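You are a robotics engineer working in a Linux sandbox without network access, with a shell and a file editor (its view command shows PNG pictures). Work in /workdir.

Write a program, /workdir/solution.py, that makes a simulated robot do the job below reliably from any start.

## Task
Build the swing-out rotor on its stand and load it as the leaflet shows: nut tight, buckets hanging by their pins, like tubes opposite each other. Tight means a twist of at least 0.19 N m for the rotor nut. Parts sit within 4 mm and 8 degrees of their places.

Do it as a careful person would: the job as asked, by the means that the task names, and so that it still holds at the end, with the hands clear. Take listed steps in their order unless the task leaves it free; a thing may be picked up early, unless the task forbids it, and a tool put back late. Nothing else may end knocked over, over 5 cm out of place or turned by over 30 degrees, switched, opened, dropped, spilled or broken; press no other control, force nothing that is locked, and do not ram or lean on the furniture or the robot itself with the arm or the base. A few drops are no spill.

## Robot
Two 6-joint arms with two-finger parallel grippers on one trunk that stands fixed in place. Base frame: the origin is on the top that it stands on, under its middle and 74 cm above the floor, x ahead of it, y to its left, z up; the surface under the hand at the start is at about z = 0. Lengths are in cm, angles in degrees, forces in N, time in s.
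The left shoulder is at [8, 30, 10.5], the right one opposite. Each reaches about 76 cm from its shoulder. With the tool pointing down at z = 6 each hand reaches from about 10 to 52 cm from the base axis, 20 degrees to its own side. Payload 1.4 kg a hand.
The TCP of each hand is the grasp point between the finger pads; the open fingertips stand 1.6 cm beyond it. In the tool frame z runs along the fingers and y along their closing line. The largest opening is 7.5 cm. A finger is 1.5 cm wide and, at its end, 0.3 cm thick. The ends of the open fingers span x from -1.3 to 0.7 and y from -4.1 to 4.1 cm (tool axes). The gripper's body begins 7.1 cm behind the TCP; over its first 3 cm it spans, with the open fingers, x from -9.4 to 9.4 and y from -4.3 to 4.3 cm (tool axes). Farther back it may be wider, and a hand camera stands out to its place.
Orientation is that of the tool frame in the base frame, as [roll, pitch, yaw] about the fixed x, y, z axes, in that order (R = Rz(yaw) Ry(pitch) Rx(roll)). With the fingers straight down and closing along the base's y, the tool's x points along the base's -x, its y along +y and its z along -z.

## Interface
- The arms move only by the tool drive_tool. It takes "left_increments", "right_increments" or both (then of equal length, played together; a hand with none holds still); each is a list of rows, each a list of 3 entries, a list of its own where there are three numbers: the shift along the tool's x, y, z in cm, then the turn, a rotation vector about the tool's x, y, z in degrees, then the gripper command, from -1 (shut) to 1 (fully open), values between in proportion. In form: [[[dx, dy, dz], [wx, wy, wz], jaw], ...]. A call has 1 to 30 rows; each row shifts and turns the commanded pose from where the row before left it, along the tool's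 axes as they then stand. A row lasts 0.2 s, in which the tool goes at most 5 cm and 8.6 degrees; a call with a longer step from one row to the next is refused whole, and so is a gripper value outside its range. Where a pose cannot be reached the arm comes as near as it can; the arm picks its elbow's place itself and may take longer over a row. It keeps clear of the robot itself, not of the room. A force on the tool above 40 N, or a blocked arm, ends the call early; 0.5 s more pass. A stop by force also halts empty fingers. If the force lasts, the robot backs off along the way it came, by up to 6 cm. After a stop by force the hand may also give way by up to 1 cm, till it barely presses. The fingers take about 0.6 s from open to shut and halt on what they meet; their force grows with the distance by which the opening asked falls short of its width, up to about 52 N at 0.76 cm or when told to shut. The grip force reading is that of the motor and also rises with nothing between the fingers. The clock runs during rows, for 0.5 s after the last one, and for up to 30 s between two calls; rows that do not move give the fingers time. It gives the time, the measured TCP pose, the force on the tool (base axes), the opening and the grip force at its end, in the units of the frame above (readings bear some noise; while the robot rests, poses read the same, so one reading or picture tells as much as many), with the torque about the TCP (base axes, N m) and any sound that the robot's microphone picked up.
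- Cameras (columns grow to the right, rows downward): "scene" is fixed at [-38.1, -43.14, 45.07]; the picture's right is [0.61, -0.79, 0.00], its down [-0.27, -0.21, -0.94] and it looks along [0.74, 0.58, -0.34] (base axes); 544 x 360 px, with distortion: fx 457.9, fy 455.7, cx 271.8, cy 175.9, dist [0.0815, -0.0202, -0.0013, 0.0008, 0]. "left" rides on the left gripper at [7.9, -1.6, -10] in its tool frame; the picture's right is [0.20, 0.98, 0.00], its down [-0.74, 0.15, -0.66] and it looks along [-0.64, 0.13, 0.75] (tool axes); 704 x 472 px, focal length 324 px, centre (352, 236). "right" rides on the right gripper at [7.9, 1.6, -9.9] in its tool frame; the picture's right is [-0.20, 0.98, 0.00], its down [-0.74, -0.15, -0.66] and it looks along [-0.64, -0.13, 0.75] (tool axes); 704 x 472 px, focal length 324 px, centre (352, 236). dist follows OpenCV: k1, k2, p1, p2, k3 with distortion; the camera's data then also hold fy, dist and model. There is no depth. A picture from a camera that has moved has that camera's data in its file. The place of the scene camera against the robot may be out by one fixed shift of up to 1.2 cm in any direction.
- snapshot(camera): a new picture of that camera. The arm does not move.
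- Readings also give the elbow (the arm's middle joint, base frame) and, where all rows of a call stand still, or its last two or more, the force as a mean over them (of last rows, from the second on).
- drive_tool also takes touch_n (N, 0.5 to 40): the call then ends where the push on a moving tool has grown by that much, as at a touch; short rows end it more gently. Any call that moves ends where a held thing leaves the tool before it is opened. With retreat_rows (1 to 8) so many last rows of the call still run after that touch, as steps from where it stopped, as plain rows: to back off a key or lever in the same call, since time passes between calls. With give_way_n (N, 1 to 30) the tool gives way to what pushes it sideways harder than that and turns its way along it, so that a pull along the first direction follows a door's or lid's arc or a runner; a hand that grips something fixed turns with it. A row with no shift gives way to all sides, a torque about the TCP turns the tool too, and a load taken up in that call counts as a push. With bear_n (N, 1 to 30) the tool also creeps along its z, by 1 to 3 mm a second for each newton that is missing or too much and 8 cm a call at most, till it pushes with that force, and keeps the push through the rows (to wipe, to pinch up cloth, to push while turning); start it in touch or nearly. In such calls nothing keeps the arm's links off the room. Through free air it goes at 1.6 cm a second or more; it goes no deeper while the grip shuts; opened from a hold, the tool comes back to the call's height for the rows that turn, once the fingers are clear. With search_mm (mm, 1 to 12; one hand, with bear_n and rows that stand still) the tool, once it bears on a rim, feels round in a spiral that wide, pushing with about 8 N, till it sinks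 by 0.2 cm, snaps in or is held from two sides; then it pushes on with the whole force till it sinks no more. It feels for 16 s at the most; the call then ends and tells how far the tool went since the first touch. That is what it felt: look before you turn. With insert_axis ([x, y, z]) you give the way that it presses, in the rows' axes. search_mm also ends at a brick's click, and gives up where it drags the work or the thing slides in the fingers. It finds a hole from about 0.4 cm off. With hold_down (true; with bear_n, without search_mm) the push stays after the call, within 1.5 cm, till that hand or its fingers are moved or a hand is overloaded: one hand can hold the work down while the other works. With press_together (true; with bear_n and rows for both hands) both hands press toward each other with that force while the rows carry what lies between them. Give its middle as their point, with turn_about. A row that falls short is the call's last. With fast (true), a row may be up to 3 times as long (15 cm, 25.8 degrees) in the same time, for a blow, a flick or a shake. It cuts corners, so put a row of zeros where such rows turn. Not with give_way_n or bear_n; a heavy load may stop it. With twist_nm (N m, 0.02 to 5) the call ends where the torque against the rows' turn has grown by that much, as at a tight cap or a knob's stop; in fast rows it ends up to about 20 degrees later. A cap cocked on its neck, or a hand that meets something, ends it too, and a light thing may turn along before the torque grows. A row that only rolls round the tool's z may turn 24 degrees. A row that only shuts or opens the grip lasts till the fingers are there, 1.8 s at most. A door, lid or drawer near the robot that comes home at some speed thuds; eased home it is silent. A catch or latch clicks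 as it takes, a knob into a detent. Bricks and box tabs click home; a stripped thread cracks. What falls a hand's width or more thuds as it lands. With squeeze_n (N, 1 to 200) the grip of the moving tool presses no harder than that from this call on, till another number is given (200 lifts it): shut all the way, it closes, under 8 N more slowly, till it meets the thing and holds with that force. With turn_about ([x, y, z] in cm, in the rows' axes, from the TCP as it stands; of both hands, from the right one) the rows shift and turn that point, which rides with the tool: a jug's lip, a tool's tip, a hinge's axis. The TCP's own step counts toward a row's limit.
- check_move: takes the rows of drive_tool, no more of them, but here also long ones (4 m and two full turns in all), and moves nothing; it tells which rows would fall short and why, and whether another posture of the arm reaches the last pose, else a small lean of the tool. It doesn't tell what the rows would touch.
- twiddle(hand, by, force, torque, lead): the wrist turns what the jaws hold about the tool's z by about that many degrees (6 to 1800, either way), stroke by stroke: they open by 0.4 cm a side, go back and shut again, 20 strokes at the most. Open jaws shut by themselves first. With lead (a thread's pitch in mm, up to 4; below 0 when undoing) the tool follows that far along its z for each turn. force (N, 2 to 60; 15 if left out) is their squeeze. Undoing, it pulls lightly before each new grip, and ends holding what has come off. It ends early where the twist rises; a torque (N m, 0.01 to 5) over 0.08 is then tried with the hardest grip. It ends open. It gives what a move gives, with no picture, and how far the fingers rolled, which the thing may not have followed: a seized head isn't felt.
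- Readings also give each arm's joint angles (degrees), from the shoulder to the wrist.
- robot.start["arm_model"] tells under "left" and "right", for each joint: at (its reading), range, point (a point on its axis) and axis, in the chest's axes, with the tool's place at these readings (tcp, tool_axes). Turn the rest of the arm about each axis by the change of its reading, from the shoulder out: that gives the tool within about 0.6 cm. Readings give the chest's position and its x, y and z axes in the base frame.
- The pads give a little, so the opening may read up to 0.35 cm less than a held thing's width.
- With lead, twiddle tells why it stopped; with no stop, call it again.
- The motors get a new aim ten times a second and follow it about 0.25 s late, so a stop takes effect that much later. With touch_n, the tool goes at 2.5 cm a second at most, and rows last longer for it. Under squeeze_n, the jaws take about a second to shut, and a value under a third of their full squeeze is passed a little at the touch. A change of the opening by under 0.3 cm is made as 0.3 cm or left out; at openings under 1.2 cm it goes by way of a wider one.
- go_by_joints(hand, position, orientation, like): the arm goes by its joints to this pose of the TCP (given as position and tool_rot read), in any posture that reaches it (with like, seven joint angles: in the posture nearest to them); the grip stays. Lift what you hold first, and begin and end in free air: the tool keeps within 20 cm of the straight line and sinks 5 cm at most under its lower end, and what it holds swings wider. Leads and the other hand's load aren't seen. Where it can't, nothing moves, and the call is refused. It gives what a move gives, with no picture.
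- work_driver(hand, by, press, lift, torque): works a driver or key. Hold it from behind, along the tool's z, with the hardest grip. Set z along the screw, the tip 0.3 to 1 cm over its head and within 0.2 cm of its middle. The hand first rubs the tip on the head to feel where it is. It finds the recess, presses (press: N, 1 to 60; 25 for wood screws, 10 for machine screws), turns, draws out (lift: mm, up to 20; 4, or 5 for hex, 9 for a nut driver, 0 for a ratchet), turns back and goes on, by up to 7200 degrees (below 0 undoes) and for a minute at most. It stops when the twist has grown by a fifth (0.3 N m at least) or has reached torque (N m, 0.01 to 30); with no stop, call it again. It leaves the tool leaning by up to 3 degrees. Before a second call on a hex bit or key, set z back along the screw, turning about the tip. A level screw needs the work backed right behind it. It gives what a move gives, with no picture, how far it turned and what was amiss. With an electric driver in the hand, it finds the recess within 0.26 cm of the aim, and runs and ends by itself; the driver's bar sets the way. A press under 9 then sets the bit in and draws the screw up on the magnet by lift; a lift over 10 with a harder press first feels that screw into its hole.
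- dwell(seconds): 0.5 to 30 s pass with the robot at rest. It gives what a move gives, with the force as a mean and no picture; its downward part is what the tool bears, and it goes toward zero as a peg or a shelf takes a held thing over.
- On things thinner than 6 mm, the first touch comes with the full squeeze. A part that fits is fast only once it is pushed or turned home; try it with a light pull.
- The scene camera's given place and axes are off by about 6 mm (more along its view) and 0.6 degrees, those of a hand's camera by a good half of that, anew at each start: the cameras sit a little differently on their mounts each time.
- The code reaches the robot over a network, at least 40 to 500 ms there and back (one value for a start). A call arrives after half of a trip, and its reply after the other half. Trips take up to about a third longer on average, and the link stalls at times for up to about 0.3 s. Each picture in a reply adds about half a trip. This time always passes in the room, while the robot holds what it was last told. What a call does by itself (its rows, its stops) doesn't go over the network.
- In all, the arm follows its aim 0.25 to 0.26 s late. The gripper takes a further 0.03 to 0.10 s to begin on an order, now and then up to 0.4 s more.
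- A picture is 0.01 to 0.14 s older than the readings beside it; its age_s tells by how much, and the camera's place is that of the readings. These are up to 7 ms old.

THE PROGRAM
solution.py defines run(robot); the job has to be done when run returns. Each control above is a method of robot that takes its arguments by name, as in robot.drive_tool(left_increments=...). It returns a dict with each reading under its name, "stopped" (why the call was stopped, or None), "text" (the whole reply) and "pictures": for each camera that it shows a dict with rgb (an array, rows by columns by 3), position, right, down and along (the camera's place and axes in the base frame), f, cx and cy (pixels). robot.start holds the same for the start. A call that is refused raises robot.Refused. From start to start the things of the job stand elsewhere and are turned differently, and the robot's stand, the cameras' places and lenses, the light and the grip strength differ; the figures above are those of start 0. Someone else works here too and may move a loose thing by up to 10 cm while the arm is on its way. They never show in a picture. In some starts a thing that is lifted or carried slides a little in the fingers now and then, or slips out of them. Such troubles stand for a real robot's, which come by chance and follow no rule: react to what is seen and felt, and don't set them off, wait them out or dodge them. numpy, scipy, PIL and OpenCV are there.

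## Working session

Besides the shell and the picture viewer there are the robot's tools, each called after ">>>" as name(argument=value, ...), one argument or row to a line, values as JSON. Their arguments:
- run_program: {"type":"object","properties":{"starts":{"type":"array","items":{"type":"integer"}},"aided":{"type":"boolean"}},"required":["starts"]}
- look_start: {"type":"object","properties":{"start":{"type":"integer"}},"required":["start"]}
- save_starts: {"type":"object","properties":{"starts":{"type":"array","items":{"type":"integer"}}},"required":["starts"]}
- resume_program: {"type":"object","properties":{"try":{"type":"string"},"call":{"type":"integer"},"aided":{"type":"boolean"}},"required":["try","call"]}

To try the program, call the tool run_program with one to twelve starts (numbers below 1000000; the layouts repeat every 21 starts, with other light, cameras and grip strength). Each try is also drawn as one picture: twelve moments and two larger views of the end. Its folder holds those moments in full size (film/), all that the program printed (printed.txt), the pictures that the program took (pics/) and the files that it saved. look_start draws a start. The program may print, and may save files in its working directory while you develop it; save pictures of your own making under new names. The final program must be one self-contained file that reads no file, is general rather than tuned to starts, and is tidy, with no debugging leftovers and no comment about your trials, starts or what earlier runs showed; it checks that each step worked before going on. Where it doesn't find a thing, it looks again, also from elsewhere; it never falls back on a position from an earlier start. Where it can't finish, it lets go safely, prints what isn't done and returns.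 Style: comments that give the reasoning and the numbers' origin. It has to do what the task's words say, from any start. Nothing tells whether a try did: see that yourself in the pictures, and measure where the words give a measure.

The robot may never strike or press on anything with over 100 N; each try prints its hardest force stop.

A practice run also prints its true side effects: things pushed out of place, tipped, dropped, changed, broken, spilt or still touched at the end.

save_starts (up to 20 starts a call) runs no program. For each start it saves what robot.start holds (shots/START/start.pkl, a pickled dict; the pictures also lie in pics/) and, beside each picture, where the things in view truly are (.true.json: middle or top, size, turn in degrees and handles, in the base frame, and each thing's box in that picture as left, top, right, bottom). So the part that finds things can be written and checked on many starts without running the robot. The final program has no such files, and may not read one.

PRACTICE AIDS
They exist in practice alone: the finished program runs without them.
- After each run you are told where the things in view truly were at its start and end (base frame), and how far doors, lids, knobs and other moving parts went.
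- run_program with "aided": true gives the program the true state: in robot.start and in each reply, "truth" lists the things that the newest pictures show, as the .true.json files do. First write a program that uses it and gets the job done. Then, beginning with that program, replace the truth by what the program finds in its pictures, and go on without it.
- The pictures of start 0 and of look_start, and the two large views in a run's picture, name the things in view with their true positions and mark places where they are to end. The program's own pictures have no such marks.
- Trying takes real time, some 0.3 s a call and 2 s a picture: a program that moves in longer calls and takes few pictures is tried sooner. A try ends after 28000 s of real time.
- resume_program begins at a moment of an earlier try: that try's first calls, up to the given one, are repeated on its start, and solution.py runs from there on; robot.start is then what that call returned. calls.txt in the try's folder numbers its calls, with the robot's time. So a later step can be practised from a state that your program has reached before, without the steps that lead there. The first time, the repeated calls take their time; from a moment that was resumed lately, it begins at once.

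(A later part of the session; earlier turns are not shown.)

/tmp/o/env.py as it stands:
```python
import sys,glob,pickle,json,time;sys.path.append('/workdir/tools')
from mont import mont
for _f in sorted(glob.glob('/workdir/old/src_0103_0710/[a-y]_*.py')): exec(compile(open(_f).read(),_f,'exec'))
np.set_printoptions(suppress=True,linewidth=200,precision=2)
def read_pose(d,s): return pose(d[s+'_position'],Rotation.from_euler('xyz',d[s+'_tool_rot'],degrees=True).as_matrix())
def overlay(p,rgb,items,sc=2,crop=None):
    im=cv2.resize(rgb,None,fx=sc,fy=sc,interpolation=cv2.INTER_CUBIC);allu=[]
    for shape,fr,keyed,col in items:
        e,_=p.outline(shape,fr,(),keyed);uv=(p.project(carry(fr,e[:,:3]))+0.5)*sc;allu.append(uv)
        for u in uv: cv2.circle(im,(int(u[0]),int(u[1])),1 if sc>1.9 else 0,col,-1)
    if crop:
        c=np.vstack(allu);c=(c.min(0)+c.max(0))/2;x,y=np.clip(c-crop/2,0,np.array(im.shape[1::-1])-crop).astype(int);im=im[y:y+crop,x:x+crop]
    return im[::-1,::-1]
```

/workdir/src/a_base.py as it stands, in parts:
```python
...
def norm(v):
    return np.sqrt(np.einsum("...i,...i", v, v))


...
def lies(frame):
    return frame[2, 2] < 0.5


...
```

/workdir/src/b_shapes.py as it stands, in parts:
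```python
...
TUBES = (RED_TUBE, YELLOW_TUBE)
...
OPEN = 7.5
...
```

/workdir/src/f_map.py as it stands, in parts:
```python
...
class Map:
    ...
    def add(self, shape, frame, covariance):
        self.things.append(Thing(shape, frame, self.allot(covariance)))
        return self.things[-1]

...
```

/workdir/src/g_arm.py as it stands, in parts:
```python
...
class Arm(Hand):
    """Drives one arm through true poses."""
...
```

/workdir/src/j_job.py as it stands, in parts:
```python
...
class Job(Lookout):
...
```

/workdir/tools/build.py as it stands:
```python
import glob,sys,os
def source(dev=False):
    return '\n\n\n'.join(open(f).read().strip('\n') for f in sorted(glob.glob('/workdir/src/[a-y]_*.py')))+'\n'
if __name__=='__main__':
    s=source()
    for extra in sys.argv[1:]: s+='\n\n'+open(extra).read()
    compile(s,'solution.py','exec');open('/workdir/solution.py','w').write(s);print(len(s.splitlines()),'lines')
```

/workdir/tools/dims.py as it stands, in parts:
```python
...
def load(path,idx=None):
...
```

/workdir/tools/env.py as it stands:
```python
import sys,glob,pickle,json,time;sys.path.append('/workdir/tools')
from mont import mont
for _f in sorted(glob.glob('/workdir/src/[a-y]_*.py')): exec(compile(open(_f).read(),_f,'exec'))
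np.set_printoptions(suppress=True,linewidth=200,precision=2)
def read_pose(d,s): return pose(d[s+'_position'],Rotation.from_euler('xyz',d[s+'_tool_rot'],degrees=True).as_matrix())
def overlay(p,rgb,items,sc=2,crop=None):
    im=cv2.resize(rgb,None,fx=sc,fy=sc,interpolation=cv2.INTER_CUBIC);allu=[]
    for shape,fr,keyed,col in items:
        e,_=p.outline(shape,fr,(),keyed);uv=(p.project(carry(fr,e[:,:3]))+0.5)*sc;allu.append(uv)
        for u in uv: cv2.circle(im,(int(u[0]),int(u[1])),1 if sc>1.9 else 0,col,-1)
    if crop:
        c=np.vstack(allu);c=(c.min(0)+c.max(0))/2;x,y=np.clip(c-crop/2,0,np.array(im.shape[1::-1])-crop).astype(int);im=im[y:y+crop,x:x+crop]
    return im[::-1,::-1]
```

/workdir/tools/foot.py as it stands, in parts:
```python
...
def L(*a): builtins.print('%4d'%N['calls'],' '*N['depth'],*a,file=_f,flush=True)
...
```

>>> run_program(
  starts=[200,201,202,203,204,205,206,207],
)

```text
start 200: the program ran to its end; ended at 1886 s after 949 calls; force stops 0; side effects: none; picture: runs/038_start200/film.png
truly, at the start (base frame, cm): rotor stand middle [38.0, 14.9, 6.3], turned 122.0 degrees; collar middle [22.2, -5.4, 0.6], turned 22.0 degrees; rotor middle [49.9, 27.9, 1.3], turned -135.0 degrees; thick washer middle [13.9, -3.8, 0.4], turned -154.0 degrees; swing bucket middle [58.8, 42.5, 4.0], turned -80.0 degrees; tube sleeve middle [21.5, 28.9, 4.3], turned -93.0 degrees; yellow tube middle [40.7, -4.4, 6.6], turned -134.0 degrees; swing bucket middle [73.5, 36.6, 4.0], turned -17.0 degrees; tube sleeve middle [47.3, 8.3, 4.3], turned 44.0 degrees; red tube middle [31.6, -14.0, 6.6], turned -134.0 degrees; swing bucket middle [73.2, 25.4, 4.0], turned 24.0 degrees; tube sleeve middle [21.0, -17.1, 4.3], turned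 -149.0 degrees; yellow tube middle [37.7, -7.6, 6.6], turned -134.0 degrees; swing bucket middle [62.1, 20.9, 4.0], turned -113.0 degrees; tube sleeve middle [2.9, -14.5, 4.3], turned -5.0 degrees; red tube middle [34.7, -10.8, 6.6], turned -134.0 degrees
truly, at the end (base frame, cm): rotor stand middle [38.0, 14.9, 6.3], turned 122.0 degrees; rotor middle [38.0, 14.9, 9.1], turned -147.0 degrees; thick washer middle [38.0, 14.9, 10.8], turned -100.0 degrees; swing bucket middle [41.4, 9.6, 6.7], turned -57.0 degrees; tube sleeve middle [41.4, 9.6, 7.8], turned -149.0 degrees; yellow tube middle [41.4, 9.7, 10.1], turned -105.0 degrees; swing bucket middle [34.6, 20.3, 6.7], turned -58.0 degrees; tube sleeve middle [32.6, 11.6, 7.8], turned 33.0 degrees; red tube middle [32.7, 11.6, 10.1], turned -115.0 degrees; swing bucket middle [32.6, 11.5, 6.7], turned 33.0 degrees; tube sleeve middle [34.6, 20.4, 7.8], turned -88.0 degrees; yellow tube middle [34.6, 20.5, 10.1], turned -102.0 degrees; swing bucket middle [43.4, 18.4, 6.7], turned -147.0 degrees; tube sleeve middle [43.4, 18.4, 7.8], turned -4.0 degrees; red tube middle [43.5, 18.4, 10.1], turned -103.0 degrees; rotor nut middle [38.0, 14.9, 12.1], turned 12.0 degrees
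the collar is not where it was
the collar is not where it was
the sleeve does not go into its place
The rotor is built and loaded.

start 201: the program ran to its end; ended at 1652 s after 814 calls; force stops 0; side effects: none; picture: runs/038_start201/film.png
truly, at the start (base frame, cm): rotor stand middle [27.1, 16.4, 6.3], turned 153.0 degrees; collar middle [25.3, -26.1, 0.6], turned -79.0 degrees; rotor middle [23.6, 36.8, 1.3], turned -93.0 degrees; swing bucket middle [12.0, 58.4, 4.0], turned 147.0 degrees; tube sleeve middle [23.8, -5.3, 4.3], turned -175.0 degrees; swing bucket middle [29.0, 49.5, 4.0], turned -71.0 degrees; tube sleeve middle [47.1, -24.4, 4.3], turned -103.0 degrees; red tube middle [35.5, -23.6, 6.6], turned -83.0 degrees; swing bucket middle [47.4, 41.0, 4.0], turned 81.0 degrees; tube sleeve middle [12.3, 4.5, 4.3], turned 14.0 degrees; swing bucket middle [37.7, 31.4, 4.0], turned -37.0 degrees; tube sleeve middle [46.5, 4.8, 4.3], turned 107.0 degrees; red tube middle [35.0, -19.2, 6.6], turned -83.0 degrees; rotor nut middle [7.9, -13.7, 0.9], turned 0.0 degrees; tube holder middle [34.7, -17.0, 3.5], turned -83.0 degrees; leaflet middle [61.3, 9.3, 13.3], turned -89.0 degrees
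truly, at the end (base frame, cm): rotor stand middle [27.1, 16.4, 6.3], turned 153.0 degrees; rotor middle [27.1, 16.4, 9.1], turned -121.0 degrees; thick washer middle [27.1, 16.4, 10.8], turned 115.0 degrees; swing bucket middle [32.7, 13.2, 6.7], turned -31.0 degrees; tube sleeve middle [23.9, 10.8, 7.8], turned -164.0 degrees; yellow tube middle [32.7, 13.2, 10.1], turned -54.0 degrees; swing bucket middle [23.9, 10.9, 6.7], turned -121.0 degrees; tube sleeve middle [21.7, 19.8, 7.8], turned -78.0 degrees; red tube middle [30.5, 21.8, 10.1], turned -26.0 degrees; swing bucket middle [21.6, 19.8, 6.7], turned -31.0 degrees; tube sleeve middle [32.7, 13.2, 7.8], turned 56.0 degrees; yellow tube middle [21.7, 19.8, 10.1], turned -41.0 degrees; swing bucket middle [30.5, 21.9, 6.7], turned 59.0 degrees; tube sleeve middle [30.5, 21.8, 7.8], turned 117.0 degrees; red tube middle [23.9, 10.7, 10.1], turned -20.0 degrees; rotor nut middle [27.1, 16.4, 12.1], turned 73.0 degrees
The rotor is built and loaded.

start 202: the program ran to its end; ended at 2302 s after 983 calls; force stops 0; side effects: none; picture: runs/038_start202/film.png
truly, at the start (base frame, cm): rotor stand middle [36.8, 11.1, 6.3], turned -173.0 degrees; rotor middle [24.9, 31.8, 1.3], turned -92.0 degrees; thick washer middle [51.0, 3.5, 0.4], turned -105.0 degrees; swing bucket middle [8.8, 49.9, 4.0], turned -64.0 degrees; tube sleeve middle [13.8, -14.2, 4.3], turned 133.0 degrees; yellow tube middle [39.8, -3.3, 6.6], turned -71.0 degrees; swing bucket middle [42.1, 60.1, 4.0], turned 137.0 degrees; tube sleeve middle [55.6, -18.9, 4.3], turned -68.0 degrees; red tube middle [44.2, -15.7, 6.6], turned -71.0 degrees; swing bucket middle [41.0, 43.7, 4.0], turned -100.0 degrees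; tube sleeve middle [12.2, -1.8, 4.3], turned 99.0 degrees; yellow tube middle [41.2, -7.4, 6.6], turned -71.0 degrees; swing bucket middle [49.6, 27.0, 4.0], turned 7.0 degrees; tube sleeve middle [34.0, -24.5, 4.3], turned -38.0 degrees; red tube middle [42.7, -11.6, 6.6], turned -71.0 degrees; rotor nut middle [22.4, -1.4, 0.9], turned -26.0 degrees
truly, at the end (base frame, cm): rotor stand middle [36.8, 11.1, 6.3], turned -173.0 degrees; rotor middle [36.8, 11.1, 9.1], turned -174.0 degrees; thick washer middle [36.8, 11.2, 10.8], turned -47.0 degrees; swing bucket middle [43.2, 11.7, 6.7], turned -174.0 degrees; tube sleeve middle [37.6, 4.7, 7.8], turned 177.0 degrees; yellow tube middle [43.1, 11.8, 10.1], turned -59.0 degrees; swing bucket middle [30.5, 10.5, 6.7], turned 6.0 degrees; tube sleeve middle [30.5, 10.5, 7.8], turned -27.0 degrees; red tube middle [36.2, 17.4, 10.1], turned -41.0 degrees; swing bucket middle [37.6, 4.7, 6.7], turned 96.0 degrees; tube sleeve middle [43.2, 11.7, 7.8], turned 158.0 degrees; yellow tube middle [30.6, 10.5, 10.1], turned -69.0 degrees; swing bucket middle [36.2, 17.5, 6.7], turned -84.0 degrees; tube sleeve middle [36.2, 17.4, 7.8], turned 76.0 degrees; red tube middle [37.5, 4.6, 10.1], turned -45.0 degrees; rotor nut middle [36.8, 11.1, 12.1], turned -13.0 degrees
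the arm does not get down to the collar
the left arm was stopped: out of reach
the left arm was stopped: out of reach
the left arm was stopped: out of reach
the arm does not get down to the collar
the left arm was stopped: out of reach
the right arm was stopped: out of reach
the left arm was stopped: out of reach
The rotor is built and loaded.

start 203: the program ran to its end; ended at 1545 s after 777 calls; force stops 0; side effects: none; picture: runs/038_start203/film.png
truly, at the start (base frame, cm): rotor stand middle [28.2, 28.4, 6.3], turned 149.0 degrees; collar middle [33.3, 10.8, 0.6], turned 157.0 degrees; rotor middle [21.8, 47.4, 1.3], turned -179.0 degrees; thick washer middle [13.1, -4.8, 0.4], turned -169.0 degrees; swing bucket middle [12.7, 60.7, 4.0], turned 139.0 degrees; tube sleeve middle [46.9, -17.9, 4.3], turned 67.0 degrees; yellow tube middle [40.3, 4.6, 6.6], turned -91.0 degrees; tube sleeve middle [27.1, 5.4, 4.3], turned 73.0 degrees; red tube middle [40.0, -8.6, 6.6], turned -91.0 degrees; swing bucket middle [51.1, 64.5, 4.0], turned 54.0 degrees; tube sleeve middle [42.6, 20.8, 4.3], turned 88.0 degrees; yellow tube middle [40.2, 0.2, 6.6], turned -91.0 degrees; swing bucket middle [43.3, 41.5, 4.0], turned -1.0 degrees; tube sleeve middle [19.0, 14.0, 4.3], turned 32.0 degrees; red tube middle [40.1, -4.2, 6.6], turned -91.0 degrees; rotor nut middle [28.6, -2.9, 0.9], turned 166.0 degrees
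truly, at the end (base frame, cm): rotor stand middle [28.2, 28.4, 6.3], turned 149.0 degrees; rotor middle [28.2, 28.3, 9.1], turned 149.0 degrees; thick washer middle [28.2, 28.3, 10.8], turned -104.0 degrees; swing bucket middle [33.8, 25.1, 6.7], turned -31.0 degrees; tube sleeve middle [22.6, 31.6, 7.8], turned -176.0 degrees; yellow tube middle [33.7, 25.1, 10.1], turned -31.0 degrees; swing bucket middle [25.0, 22.8, 6.7], turned -121.0 degrees; tube sleeve middle [31.3, 33.9, 7.8], turned 132.0 degrees; red tube middle [25.1, 22.9, 10.1], turned -59.0 degrees; swing bucket middle [22.7, 31.6, 6.7], turned -31.0 degrees; tube sleeve middle [25.1, 22.8, 7.8], turned 80.0 degrees; yellow tube middle [22.6, 31.6, 10.1], turned -38.0 degrees; swing bucket middle [31.4, 33.9, 6.7], turned 59.0 degrees; tube sleeve middle [33.7, 25.1, 7.8], turned 78.0 degrees; red tube middle [31.3, 33.8, 10.1], turned -21.0 degrees; rotor nut middle [28.2, 28.4, 12.1], turned -142.0 degrees
The rotor is built and loaded.

start 204: the program ran to its end; ended at 1784 s after 804 calls; force stops 0; side effects: none; picture: runs/038_start204/film.png
truly, at the start (base frame, cm): rotor stand middle [40.2, 14.9, 6.3], turned -41.0 degrees; collar middle [7.7, 12.5, 0.6], turned -28.0 degrees; rotor middle [27.8, 39.2, 1.3], turned -99.0 degrees; thick washer middle [21.6, -1.4, 0.4], turned -33.0 degrees; swing bucket middle [11.8, 48.5, 4.0], turned -1.0 degrees; tube sleeve middle [21.8, -14.1, 4.3], turned -115.0 degrees; yellow tube middle [43.9, -3.6, 6.6], turned -92.0 degrees; swing bucket middle [37.8, 58.6, 4.0], turned -33.0 degrees; tube sleeve middle [20.6, 20.9, 4.3], turned -39.0 degrees; red tube middle [43.5, -16.8, 6.6], turned -92.0 degrees; swing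 bucket middle [46.9, 53.7, 4.0], turned 95.0 degrees; tube sleeve middle [26.9, 12.9, 4.3], turned 69.0 degrees; yellow tube middle [43.8, -8.0, 6.6], turned -92.0 degrees; swing bucket middle [48.6, 41.5, 4.0], turned 39.0 degrees; tube sleeve middle [26.3, 5.5, 4.3], turned -171.0 degrees; red tube middle [43.6, -12.4, 6.6], turned -92.0 degrees
truly, at the end (base frame, cm): rotor stand middle [40.2, 15.0, 6.3], turned -41.0 degrees; rotor middle [40.2, 15.0, 9.1], turned -133.0 degrees; thick washer middle [40.2, 15.0, 10.8], turned 2.0 degrees; swing bucket middle [44.9, 10.6, 6.7], turned -43.0 degrees; tube sleeve middle [35.5, 19.4, 7.8], turned -61.0 degrees; yellow tube middle [44.8, 10.8, 10.1], turned -63.0 degrees; swing bucket middle [44.6, 19.6, 6.7], turned -134.0 degrees; tube sleeve middle [44.8, 10.7, 7.8], turned -63.0 degrees; red tube middle [35.7, 10.2, 10.1], turned -59.0 degrees; swing bucket middle [35.6, 19.4, 6.7], turned -43.0 degrees; tube sleeve middle [44.6, 19.6, 7.8], turned 113.0 degrees; yellow tube middle [35.5, 19.4, 10.1], turned -60.0 degrees; swing bucket middle [35.9, 10.2, 6.7], turned 47.0 degrees; tube sleeve middle [35.8, 10.2, 7.8], turned -149.0 degrees; red tube middle [44.5, 19.6, 10.1], turned -46.0 degrees; rotor nut middle [40.2, 15.0, 12.1], turned -57.0 degrees
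The rotor is built and loaded.

start 205: the program ran to its end; ended at 1828 s after 861 calls; force stops 0; side effects: none; picture: runs/038_start205/film.png
truly, at the start (base frame, cm): rotor stand middle [36.9, 15.0, 6.3], turned 83.0 degrees; collar middle [18.0, 33.2, 0.6], turned 171.0 degrees; rotor middle [32.1, 41.8, 1.3], turned -88.0 degrees; thick washer middle [16.9, 10.4, 0.4], turned 18.0 degrees; swing bucket middle [12.6, 48.6, 4.0], turned -13.0 degrees; tube sleeve middle [55.8, -7.5, 4.3], turned 71.0 degrees; yellow tube middle [34.8, -7.5, 6.6], turned -55.0 degrees; swing bucket middle [24.8, 57.0, 4.0], turned 51.0 degrees; tube sleeve middle [21.4, -23.6, 4.3], turned -158.0 degrees; red tube middle [42.4, -18.3, 6.6], turned -55.0 degrees; swing bucket middle [54.7, 48.5, 4.0], turned 10.0 degrees; tube sleeve middle [20.5, 21.2, 4.3], turned -162.0 degrees; yellow tube middle [37.3, -11.1, 6.6], turned -55.0 degrees; swing bucket middle [45.7, 35.6, 4.0], turned 14.0 degrees; tube sleeve middle [48.8, 3.6, 4.3], turned 145.0 degrees; red tube middle [39.9, -14.7, 6.6], turned -55.0 degrees
truly, at the end (base frame, cm): rotor stand middle [36.9, 15.0, 6.3], turned 82.0 degrees; rotor middle [36.9, 15.0, 9.1], turned -101.0 degrees; thick washer middle [37.0, 15.0, 10.8], turned 46.0 degrees; swing bucket middle [43.3, 13.8, 6.7], turned 169.0 degrees; tube sleeve middle [30.7, 16.3, 7.8], turned 115.0 degrees; yellow tube middle [43.3, 13.9, 10.1], turned -23.0 degrees; swing bucket middle [35.8, 8.6, 6.7], turned -101.0 degrees; tube sleeve middle [38.3, 21.3, 7.8], turned -117.0 degrees; red tube middle [38.3, 21.4, 10.1], turned -50.0 degrees; swing bucket middle [30.7, 16.3, 6.7], turned -11.0 degrees; tube sleeve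 middle [43.3, 13.9, 7.8], turned 165.0 degrees; yellow tube middle [30.7, 16.2, 10.1], turned -33.0 degrees; swing bucket middle [38.2, 21.3, 6.7], turned -101.0 degrees; tube sleeve middle [35.8, 8.6, 7.8], turned 130.0 degrees; red tube middle [35.8, 8.5, 10.1], turned -50.0 degrees; rotor nut middle [36.9, 15.0, 12.1], turned -34.0 degrees
The rotor is built and loaded.

start 206: the program ran to its end; ended at 1587 s after 853 calls; force stops 0; side effects: none; picture: runs/038_start206/film.png
truly, at the start (base frame, cm): rotor stand middle [34.0, 14.0, 6.3], turned 105.0 degrees; collar middle [22.3, 27.6, 0.6], turned -160.0 degrees; rotor middle [27.0, 41.0, 1.3], turned -91.0 degrees; swing bucket middle [15.4, 58.3, 4.0], turned 137.0 degrees; tube sleeve middle [15.6, 6.4, 4.3], turned -157.0 degrees; yellow tube middle [33.9, 1.9, 6.6], turned -81.0 degrees; swing bucket middle [32.5, 61.9, 4.0], turned -161.0 degrees; tube sleeve middle [33.0, -19.2, 4.3], turned -67.0 degrees; red tube middle [36.0, -11.1, 6.6], turned -81.0 degrees; swing bucket middle [40.8, 52.1, 4.0], turned -54.0 degrees; tube sleeve middle [19.4, -19.0, 4.3], turned 121.0 degrees; yellow tube middle [34.6, -2.4, 6.6], turned -81.0 degrees; swing bucket middle [45.3, 27.8, 4.0], turned -89.0 degrees; tube sleeve middle [46.0, -3.5, 4.3], turned 176.0 degrees; red tube middle [35.3, -6.8, 6.6], turned -81.0 degrees; rotor nut middle [11.4, -0.5, 0.9], turned 50.0 degrees
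truly, at the end (base frame, cm): rotor stand middle [34.0, 14.0, 6.3], turned 105.0 degrees; rotor middle [34.0, 14.0, 9.1], turned -163.0 degrees; thick washer middle [34.0, 14.1, 10.8], turned 171.0 degrees; swing bucket middle [40.1, 15.9, 6.7], turned 17.0 degrees; tube sleeve middle [35.9, 8.0, 7.8], turned -130.0 degrees; yellow tube middle [35.8, 8.0, 10.1], turned -70.0 degrees; swing bucket middle [27.9, 12.1, 6.7], turned -162.0 degrees; tube sleeve middle [32.0, 20.2, 7.8], turned -34.0 degrees; red tube middle [27.9, 12.2, 10.1], turned -74.0 degrees; swing bucket middle [32.0, 20.1, 6.7], turned -73.0 degrees; tube sleeve middle [40.0, 15.9, 7.8], turned 168.0 degrees; yellow tube middle [32.0, 20.2, 10.1], turned -50.0 degrees; swing bucket middle [36.0, 7.9, 6.7], turned -72.0 degrees; tube sleeve middle [27.9, 12.1, 7.8], turned -143.0 degrees; red tube middle [40.0, 15.9, 10.1], turned -56.0 degrees; rotor nut middle [34.0, 14.0, 12.1], turned 84.0 degrees
The rotor is built and loaded.

start 207: the program ran to its end; ended at 1831 s after 836 calls; force stops 0; side effects: none; picture: runs/038_start207/film.png
truly, at the start (base frame, cm): rotor stand middle [30.1, 21.3, 6.3], turned -84.0 degrees; collar middle [16.6, 13.4, 0.6], turned 54.0 degrees; rotor middle [25.2, 42.4, 1.3], turned -34.0 degrees; thick washer middle [44.3, 15.6, 0.4], turned -65.0 degrees; swing bucket middle [10.2, 60.4, 4.0], turned -133.0 degrees; tube sleeve middle [48.0, 24.9, 4.3], turned 171.0 degrees; yellow tube middle [36.0, -6.0, 6.6], turned -75.0 degrees; swing bucket middle [24.2, 59.3, 4.0], turned -4.0 degrees; tube sleeve middle [41.7, 3.7, 4.3], turned -158.0 degrees; red tube middle [39.5, -18.8, 6.6], turned -75.0 degrees; swing bucket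 middle [51.4, 49.3, 4.0], turned -154.0 degrees; tube sleeve middle [33.8, 7.0, 4.3], turned 86.0 degrees; yellow tube middle [37.2, -10.3, 6.6], turned -75.0 degrees; swing bucket middle [46.0, 32.7, 4.0], turned -11.0 degrees; tube sleeve middle [10.7, -10.9, 4.3], turned 171.0 degrees; red tube middle [38.3, -14.5, 6.6], turned -75.0 degrees
truly, at the end (base frame, cm): rotor stand middle [30.1, 21.3, 6.3], turned -84.0 degrees; rotor middle [30.1, 21.3, 9.1], turned -84.0 degrees; thick washer middle [30.1, 21.4, 10.8], turned -75.0 degrees; swing bucket middle [36.5, 22.0, 6.7], turned -174.0 degrees; tube sleeve middle [29.6, 27.6, 7.8], turned 179.0 degrees; yellow tube middle [36.5, 22.0, 10.1], turned -32.0 degrees; swing bucket middle [30.9, 15.0, 6.7], turned -84.0 degrees; tube sleeve middle [23.7, 20.7, 7.8], turned -160.0 degrees; red tube middle [29.5, 27.6, 10.1], turned -19.0 degrees; swing bucket middle [23.8, 20.7, 6.7], turned -174.0 degrees; tube sleeve middle [36.5, 22.0, 7.8], turned 107.0 degrees; yellow tube middle [23.7, 20.7, 10.1], turned -45.0 degrees; swing bucket middle [29.5, 27.7, 6.7], turned -84.0 degrees; tube sleeve middle [30.8, 15.0, 7.8], turned -141.0 degrees; red tube middle [30.7, 15.0, 10.1], turned -37.0 degrees; rotor nut middle [30.1, 21.3, 12.1], turned 19.0 degrees
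the collar is not where it was
the collar has slipped out of the fingers
The rotor is built and loaded.
```

```bash
cd /workdir; ls runs/038_start202 | head; sed -n 1,3p runs/038_start202/calls.txt; grep -n -i "reach\|check_move" runs/038_start202/calls.txt | head -30 | cut -c1-250
```

```text
calls.txt
film
film.png
pics
printed.txt
solution.py
1 1.0 s go_by_joints
2 4.3 s drive_tool
3 4.7 s snapshot
55:55 156.4 s check_move
78:78 207.4 s check_move
105:105 275.7 s check_move
132:132 340.3 s check_move
175:175 446.6 s check_move
216:216 545.4 s check_move
249:249 619.3 s check_move
528:528 1164.8 s check_move
567:567 1258.8 s check_move
595:595 1340.6 s check_move
630:630 1423.4 s check_move
657:657 1486.3 s check_move
700:700 1591.1 s check_move
737:737 1686.4 s check_move
756:756 1738.2 s check_move
795:795 1838.4 s check_move
840:840 1955.4 s check_move
873:873 2032.7 s check_move
907:907 2119.7 s check_move
944:944 2207.0 s check_move
```

View /workdir/runs/038_start202/film.png

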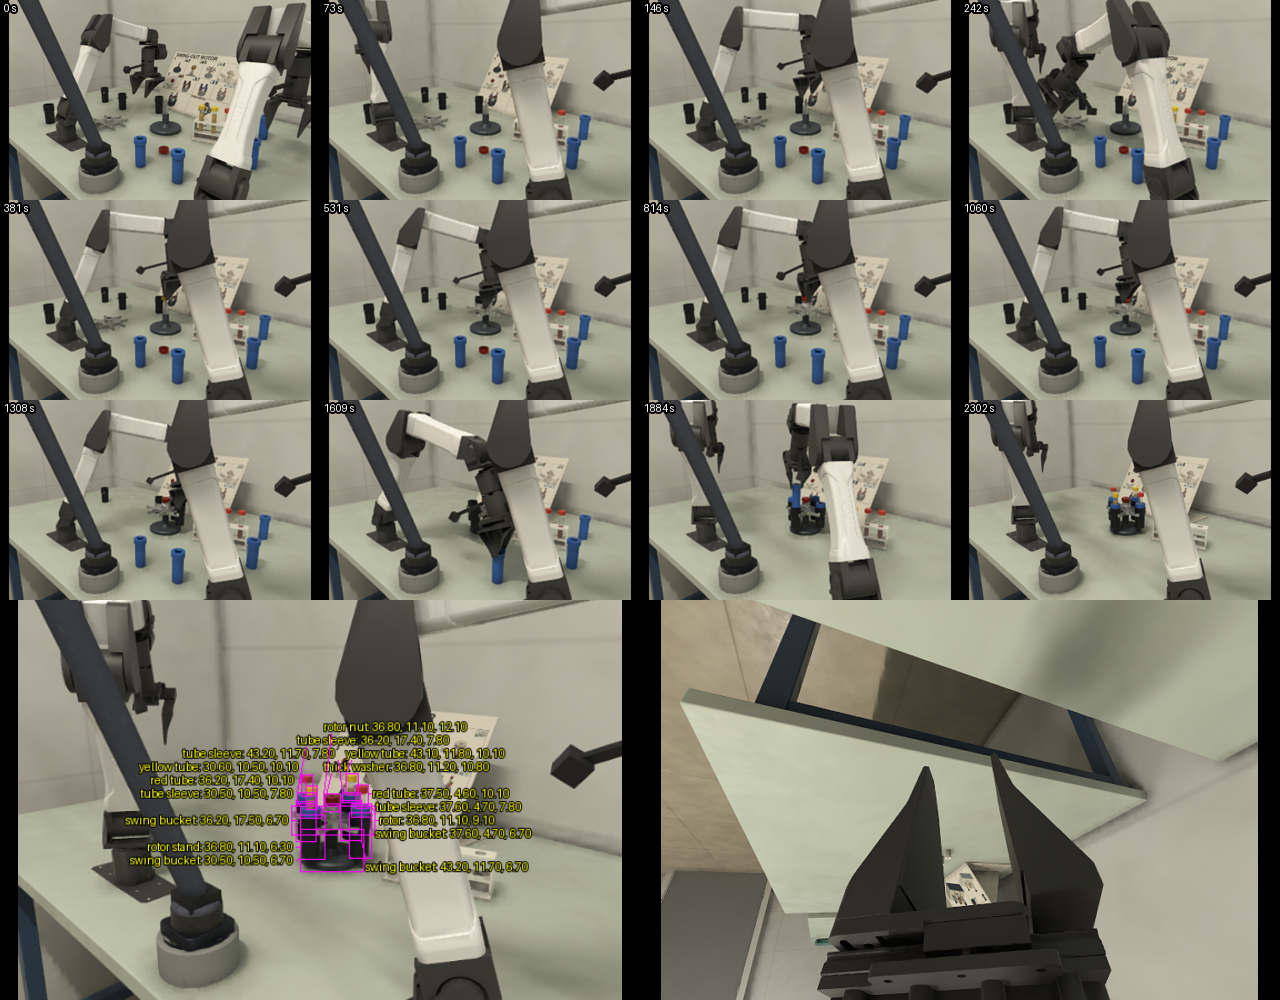

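```bash
cd /workdir && ls runs/038_start202/pics | head -8; cat runs/038_start202/pics/000_scene.json | head -c 500; echo; cat runs/038_start200/pics/000_scene.json | head -c 500; echo; cat tools/show.py; cat tools/sum.sh
```

```text
000_left.json
000_left.png
000_right.json
000_right.png
000_scene.json
000_scene.png
003_left.json
003_left.png
{"position": [-29.18, -49.08, 37.36], "right": [0.6939, -0.7201, 0.0], "down": [-0.1997, -0.1925, -0.9608], "along": [0.6918, 0.6667, -0.2774], "f": 443.6, "cx": 271.8, "cy": 175.9, "fy": 441.5, "dist": [0.0815, -0.0202, -0.0013, 0.0008, 0], "model": "radial", "age_s": 0.094}
{"position": [-72.58, -37.16, 57.84], "right": [0.3797, -0.9251, 0.0], "down": [-0.3503, -0.1438, -0.9255], "along": [0.8562, 0.3514, -0.3786], "f": 488.5, "cx": 271.8, "cy": 175.9, "fy": 486.1, "dist": [0.0815, -0.0202, -0.0013, 0.0008, 0], "model": "radial", "age_s": 0.023}
# usage: show.py RUN n1 n2 ... [-s scale] : looks with the map's outlines drawn in
import sys;exec(open('/workdir/tools/env.py').read())
a=sys.argv[1:];opt={}
while len(a)>2 and a[-2].startswith('-'): opt[a[-2]]=a[-1];a=a[:-2]
run=glob.glob('/workdir/runs/%s*'%a[0])[0];sc=float(opt.get('-s',1));crop=int(opt.get('-c',0))
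SH={v.name:v for v in list(globals().values()) if isinstance(v,Shape)}
class H: pass
ims=[]
for n in a[1:]:
    rgb=cv2.imread(run+'/p%03d.png'%int(n))[...,::-1].copy()
    try: d=pickle.load(open(run+'/look%03d.pkl'%int(n),'rb'))
    except Exception: ims.append(cv2.resize(rgb,None,fx=sc,fy=sc)[::-1,::-1]);continue
    h=H();h.eye=H();h.eye.mount=h.eye.given_mount=d['mount'];h.gap=d['gap']
    p=Picture(dict(f=d.get('f',324),cx=352,cy=236,right=EX,down=EY,along=EZ,position=(0,0,0),rgb=rgb),h);p.camera=d['camera'];p.mask_hand()
    im=cv2.resize(rgb,None,fx=sc,fy=sc,interpolation=cv2.INTER_CUBIC);mid=[]
    for i,(name,fr,tk,w) in enumerate(d['things']):
        if name=='rack' and '-r' not in opt: continue
        e,_=p.outline(SH[name],fr,[(SH[o[0]],o[1]) for j,o in enumerate(d['things']) if j!=i],tk) if name!='rack' else (np.array([(x,y,z) for x in(-9,9) for y in(-3.1,3.1) for z in np.linspace(0,7,30)]),0)
        uv=(p.project(carry(fr,e[:,:3]))+0.5)*sc
        if w and not mid and len(uv): mid=[uv.mean(0)]
        if '-n' not in opt:
          for u in uv[::int(opt.get('-e',1))]: cv2.circle(im,(int(u[0]),int(u[1])),0 if sc<2.5 else 1,(0,255,0) if w else (255,0,255),-1)
    if crop:
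        c=mid[0] if mid else np.array([300,300])*sc;x,y=np.clip(c-crop/2,0,np.array(im.shape[1::-1])-crop).astype(int);im=im[y:y+crop,x:x+crop]
    im=np.ascontiguousarray(im[::-1,::-1]);cv2.putText(im,n,(4,16),0,0.6,(255,255,0),2);ims.append(im)
cols=int(opt.get('-w',max(1,min(len(ims),1500//ims[0].shape[1]))))
while len(ims)%cols: ims.append(0*ims[0])
cv2.imwrite('/workdir/pics/show.png',np.vstack([np.hstack(ims[i:i+cols]) for i in range(0,len(ims),cols)])[...,::-1])
#!/bin/bash
# sum.sh N [lines]: troubles of the newest N runs
cd /workdir; for d in $(ls -d runs/* | tail -${1:-1}); do echo "== $d $(grep -c 'let_go.*->' $d/dev.txt) put; $(tail -1 $d/dev.txt)"; grep -e PRINT -e STOP -e SOUND -e Error -e ' check ' -e 'look#.* [+-][a-z]' $d/dev.txt | sed 's/; the commanded pose is now the measured one//; s/\(look#[0-9]* .\) .* x[0-9]* \([+-][a-z]\)/\1 \2/; s/PRINT //' | tr -s ' ' | cut -c1-${W:-170} | head -${2:-14}; done
```

```bash
cd /workdir && cat > /tmp/drop2.py <<'EOF'
# test rig: lets some parts go once, early on their way
RIG=dict(left=None,done=set(),rng=None)
_rows=Arm.rows;_grasp=Job.grasp
def grasp(self,arm,thing):
    was_lying=lies(thing.frame);_grasp(self,arm,thing)
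    x=self.robot.start['pictures']['scene']['position'][0]
    if RIG['rng'] is None: RIG['rng']=np.random.default_rng(int(abs(x)*100)+int(time.time()))
    key='tube' if thing.shape in TUBES else thing.shape.name
    p={'collar':.15,'rotor':.3,'washer':.2,'nut':.5,'bucket':.4,'sleeve':.4,'tube':.45}[key]
    RIG['left']=None
    if min(abs(x+29.18),abs(x+72.58))>0.02 and key not in RIG['done'] and RIG['rng'].random()<p:
        RIG['done'].add(key);RIG['left']=RIG['rng'].uniform(4,22)+4*(key=='tube')
Job.grasp=grasp
def rows(self,aims):
    r=_rows(self,aims);rr=r[self.side+'_increments']
    if self.load and RIG['left'] is not None:
        for k,row in enumerate(rr):
            RIG['left']-=norm(np.array(row[0]))
            if RIG['left']<0 and k+7<len(rr):
                RIG['left']=None;L('PRINT rig: lets go of',self.load.shape.name,'at',aims[k][:3,3].round(1))
                for row in rr[k:k+3]: row[2]=min(2*(self.gap+1.2)/OPEN-1,1)
                break
    return r
Arm.rows=rows
EOF
python3 tools/build.py tools/foot.py /tmp/drop2.py
```

```text
2718 lines
```

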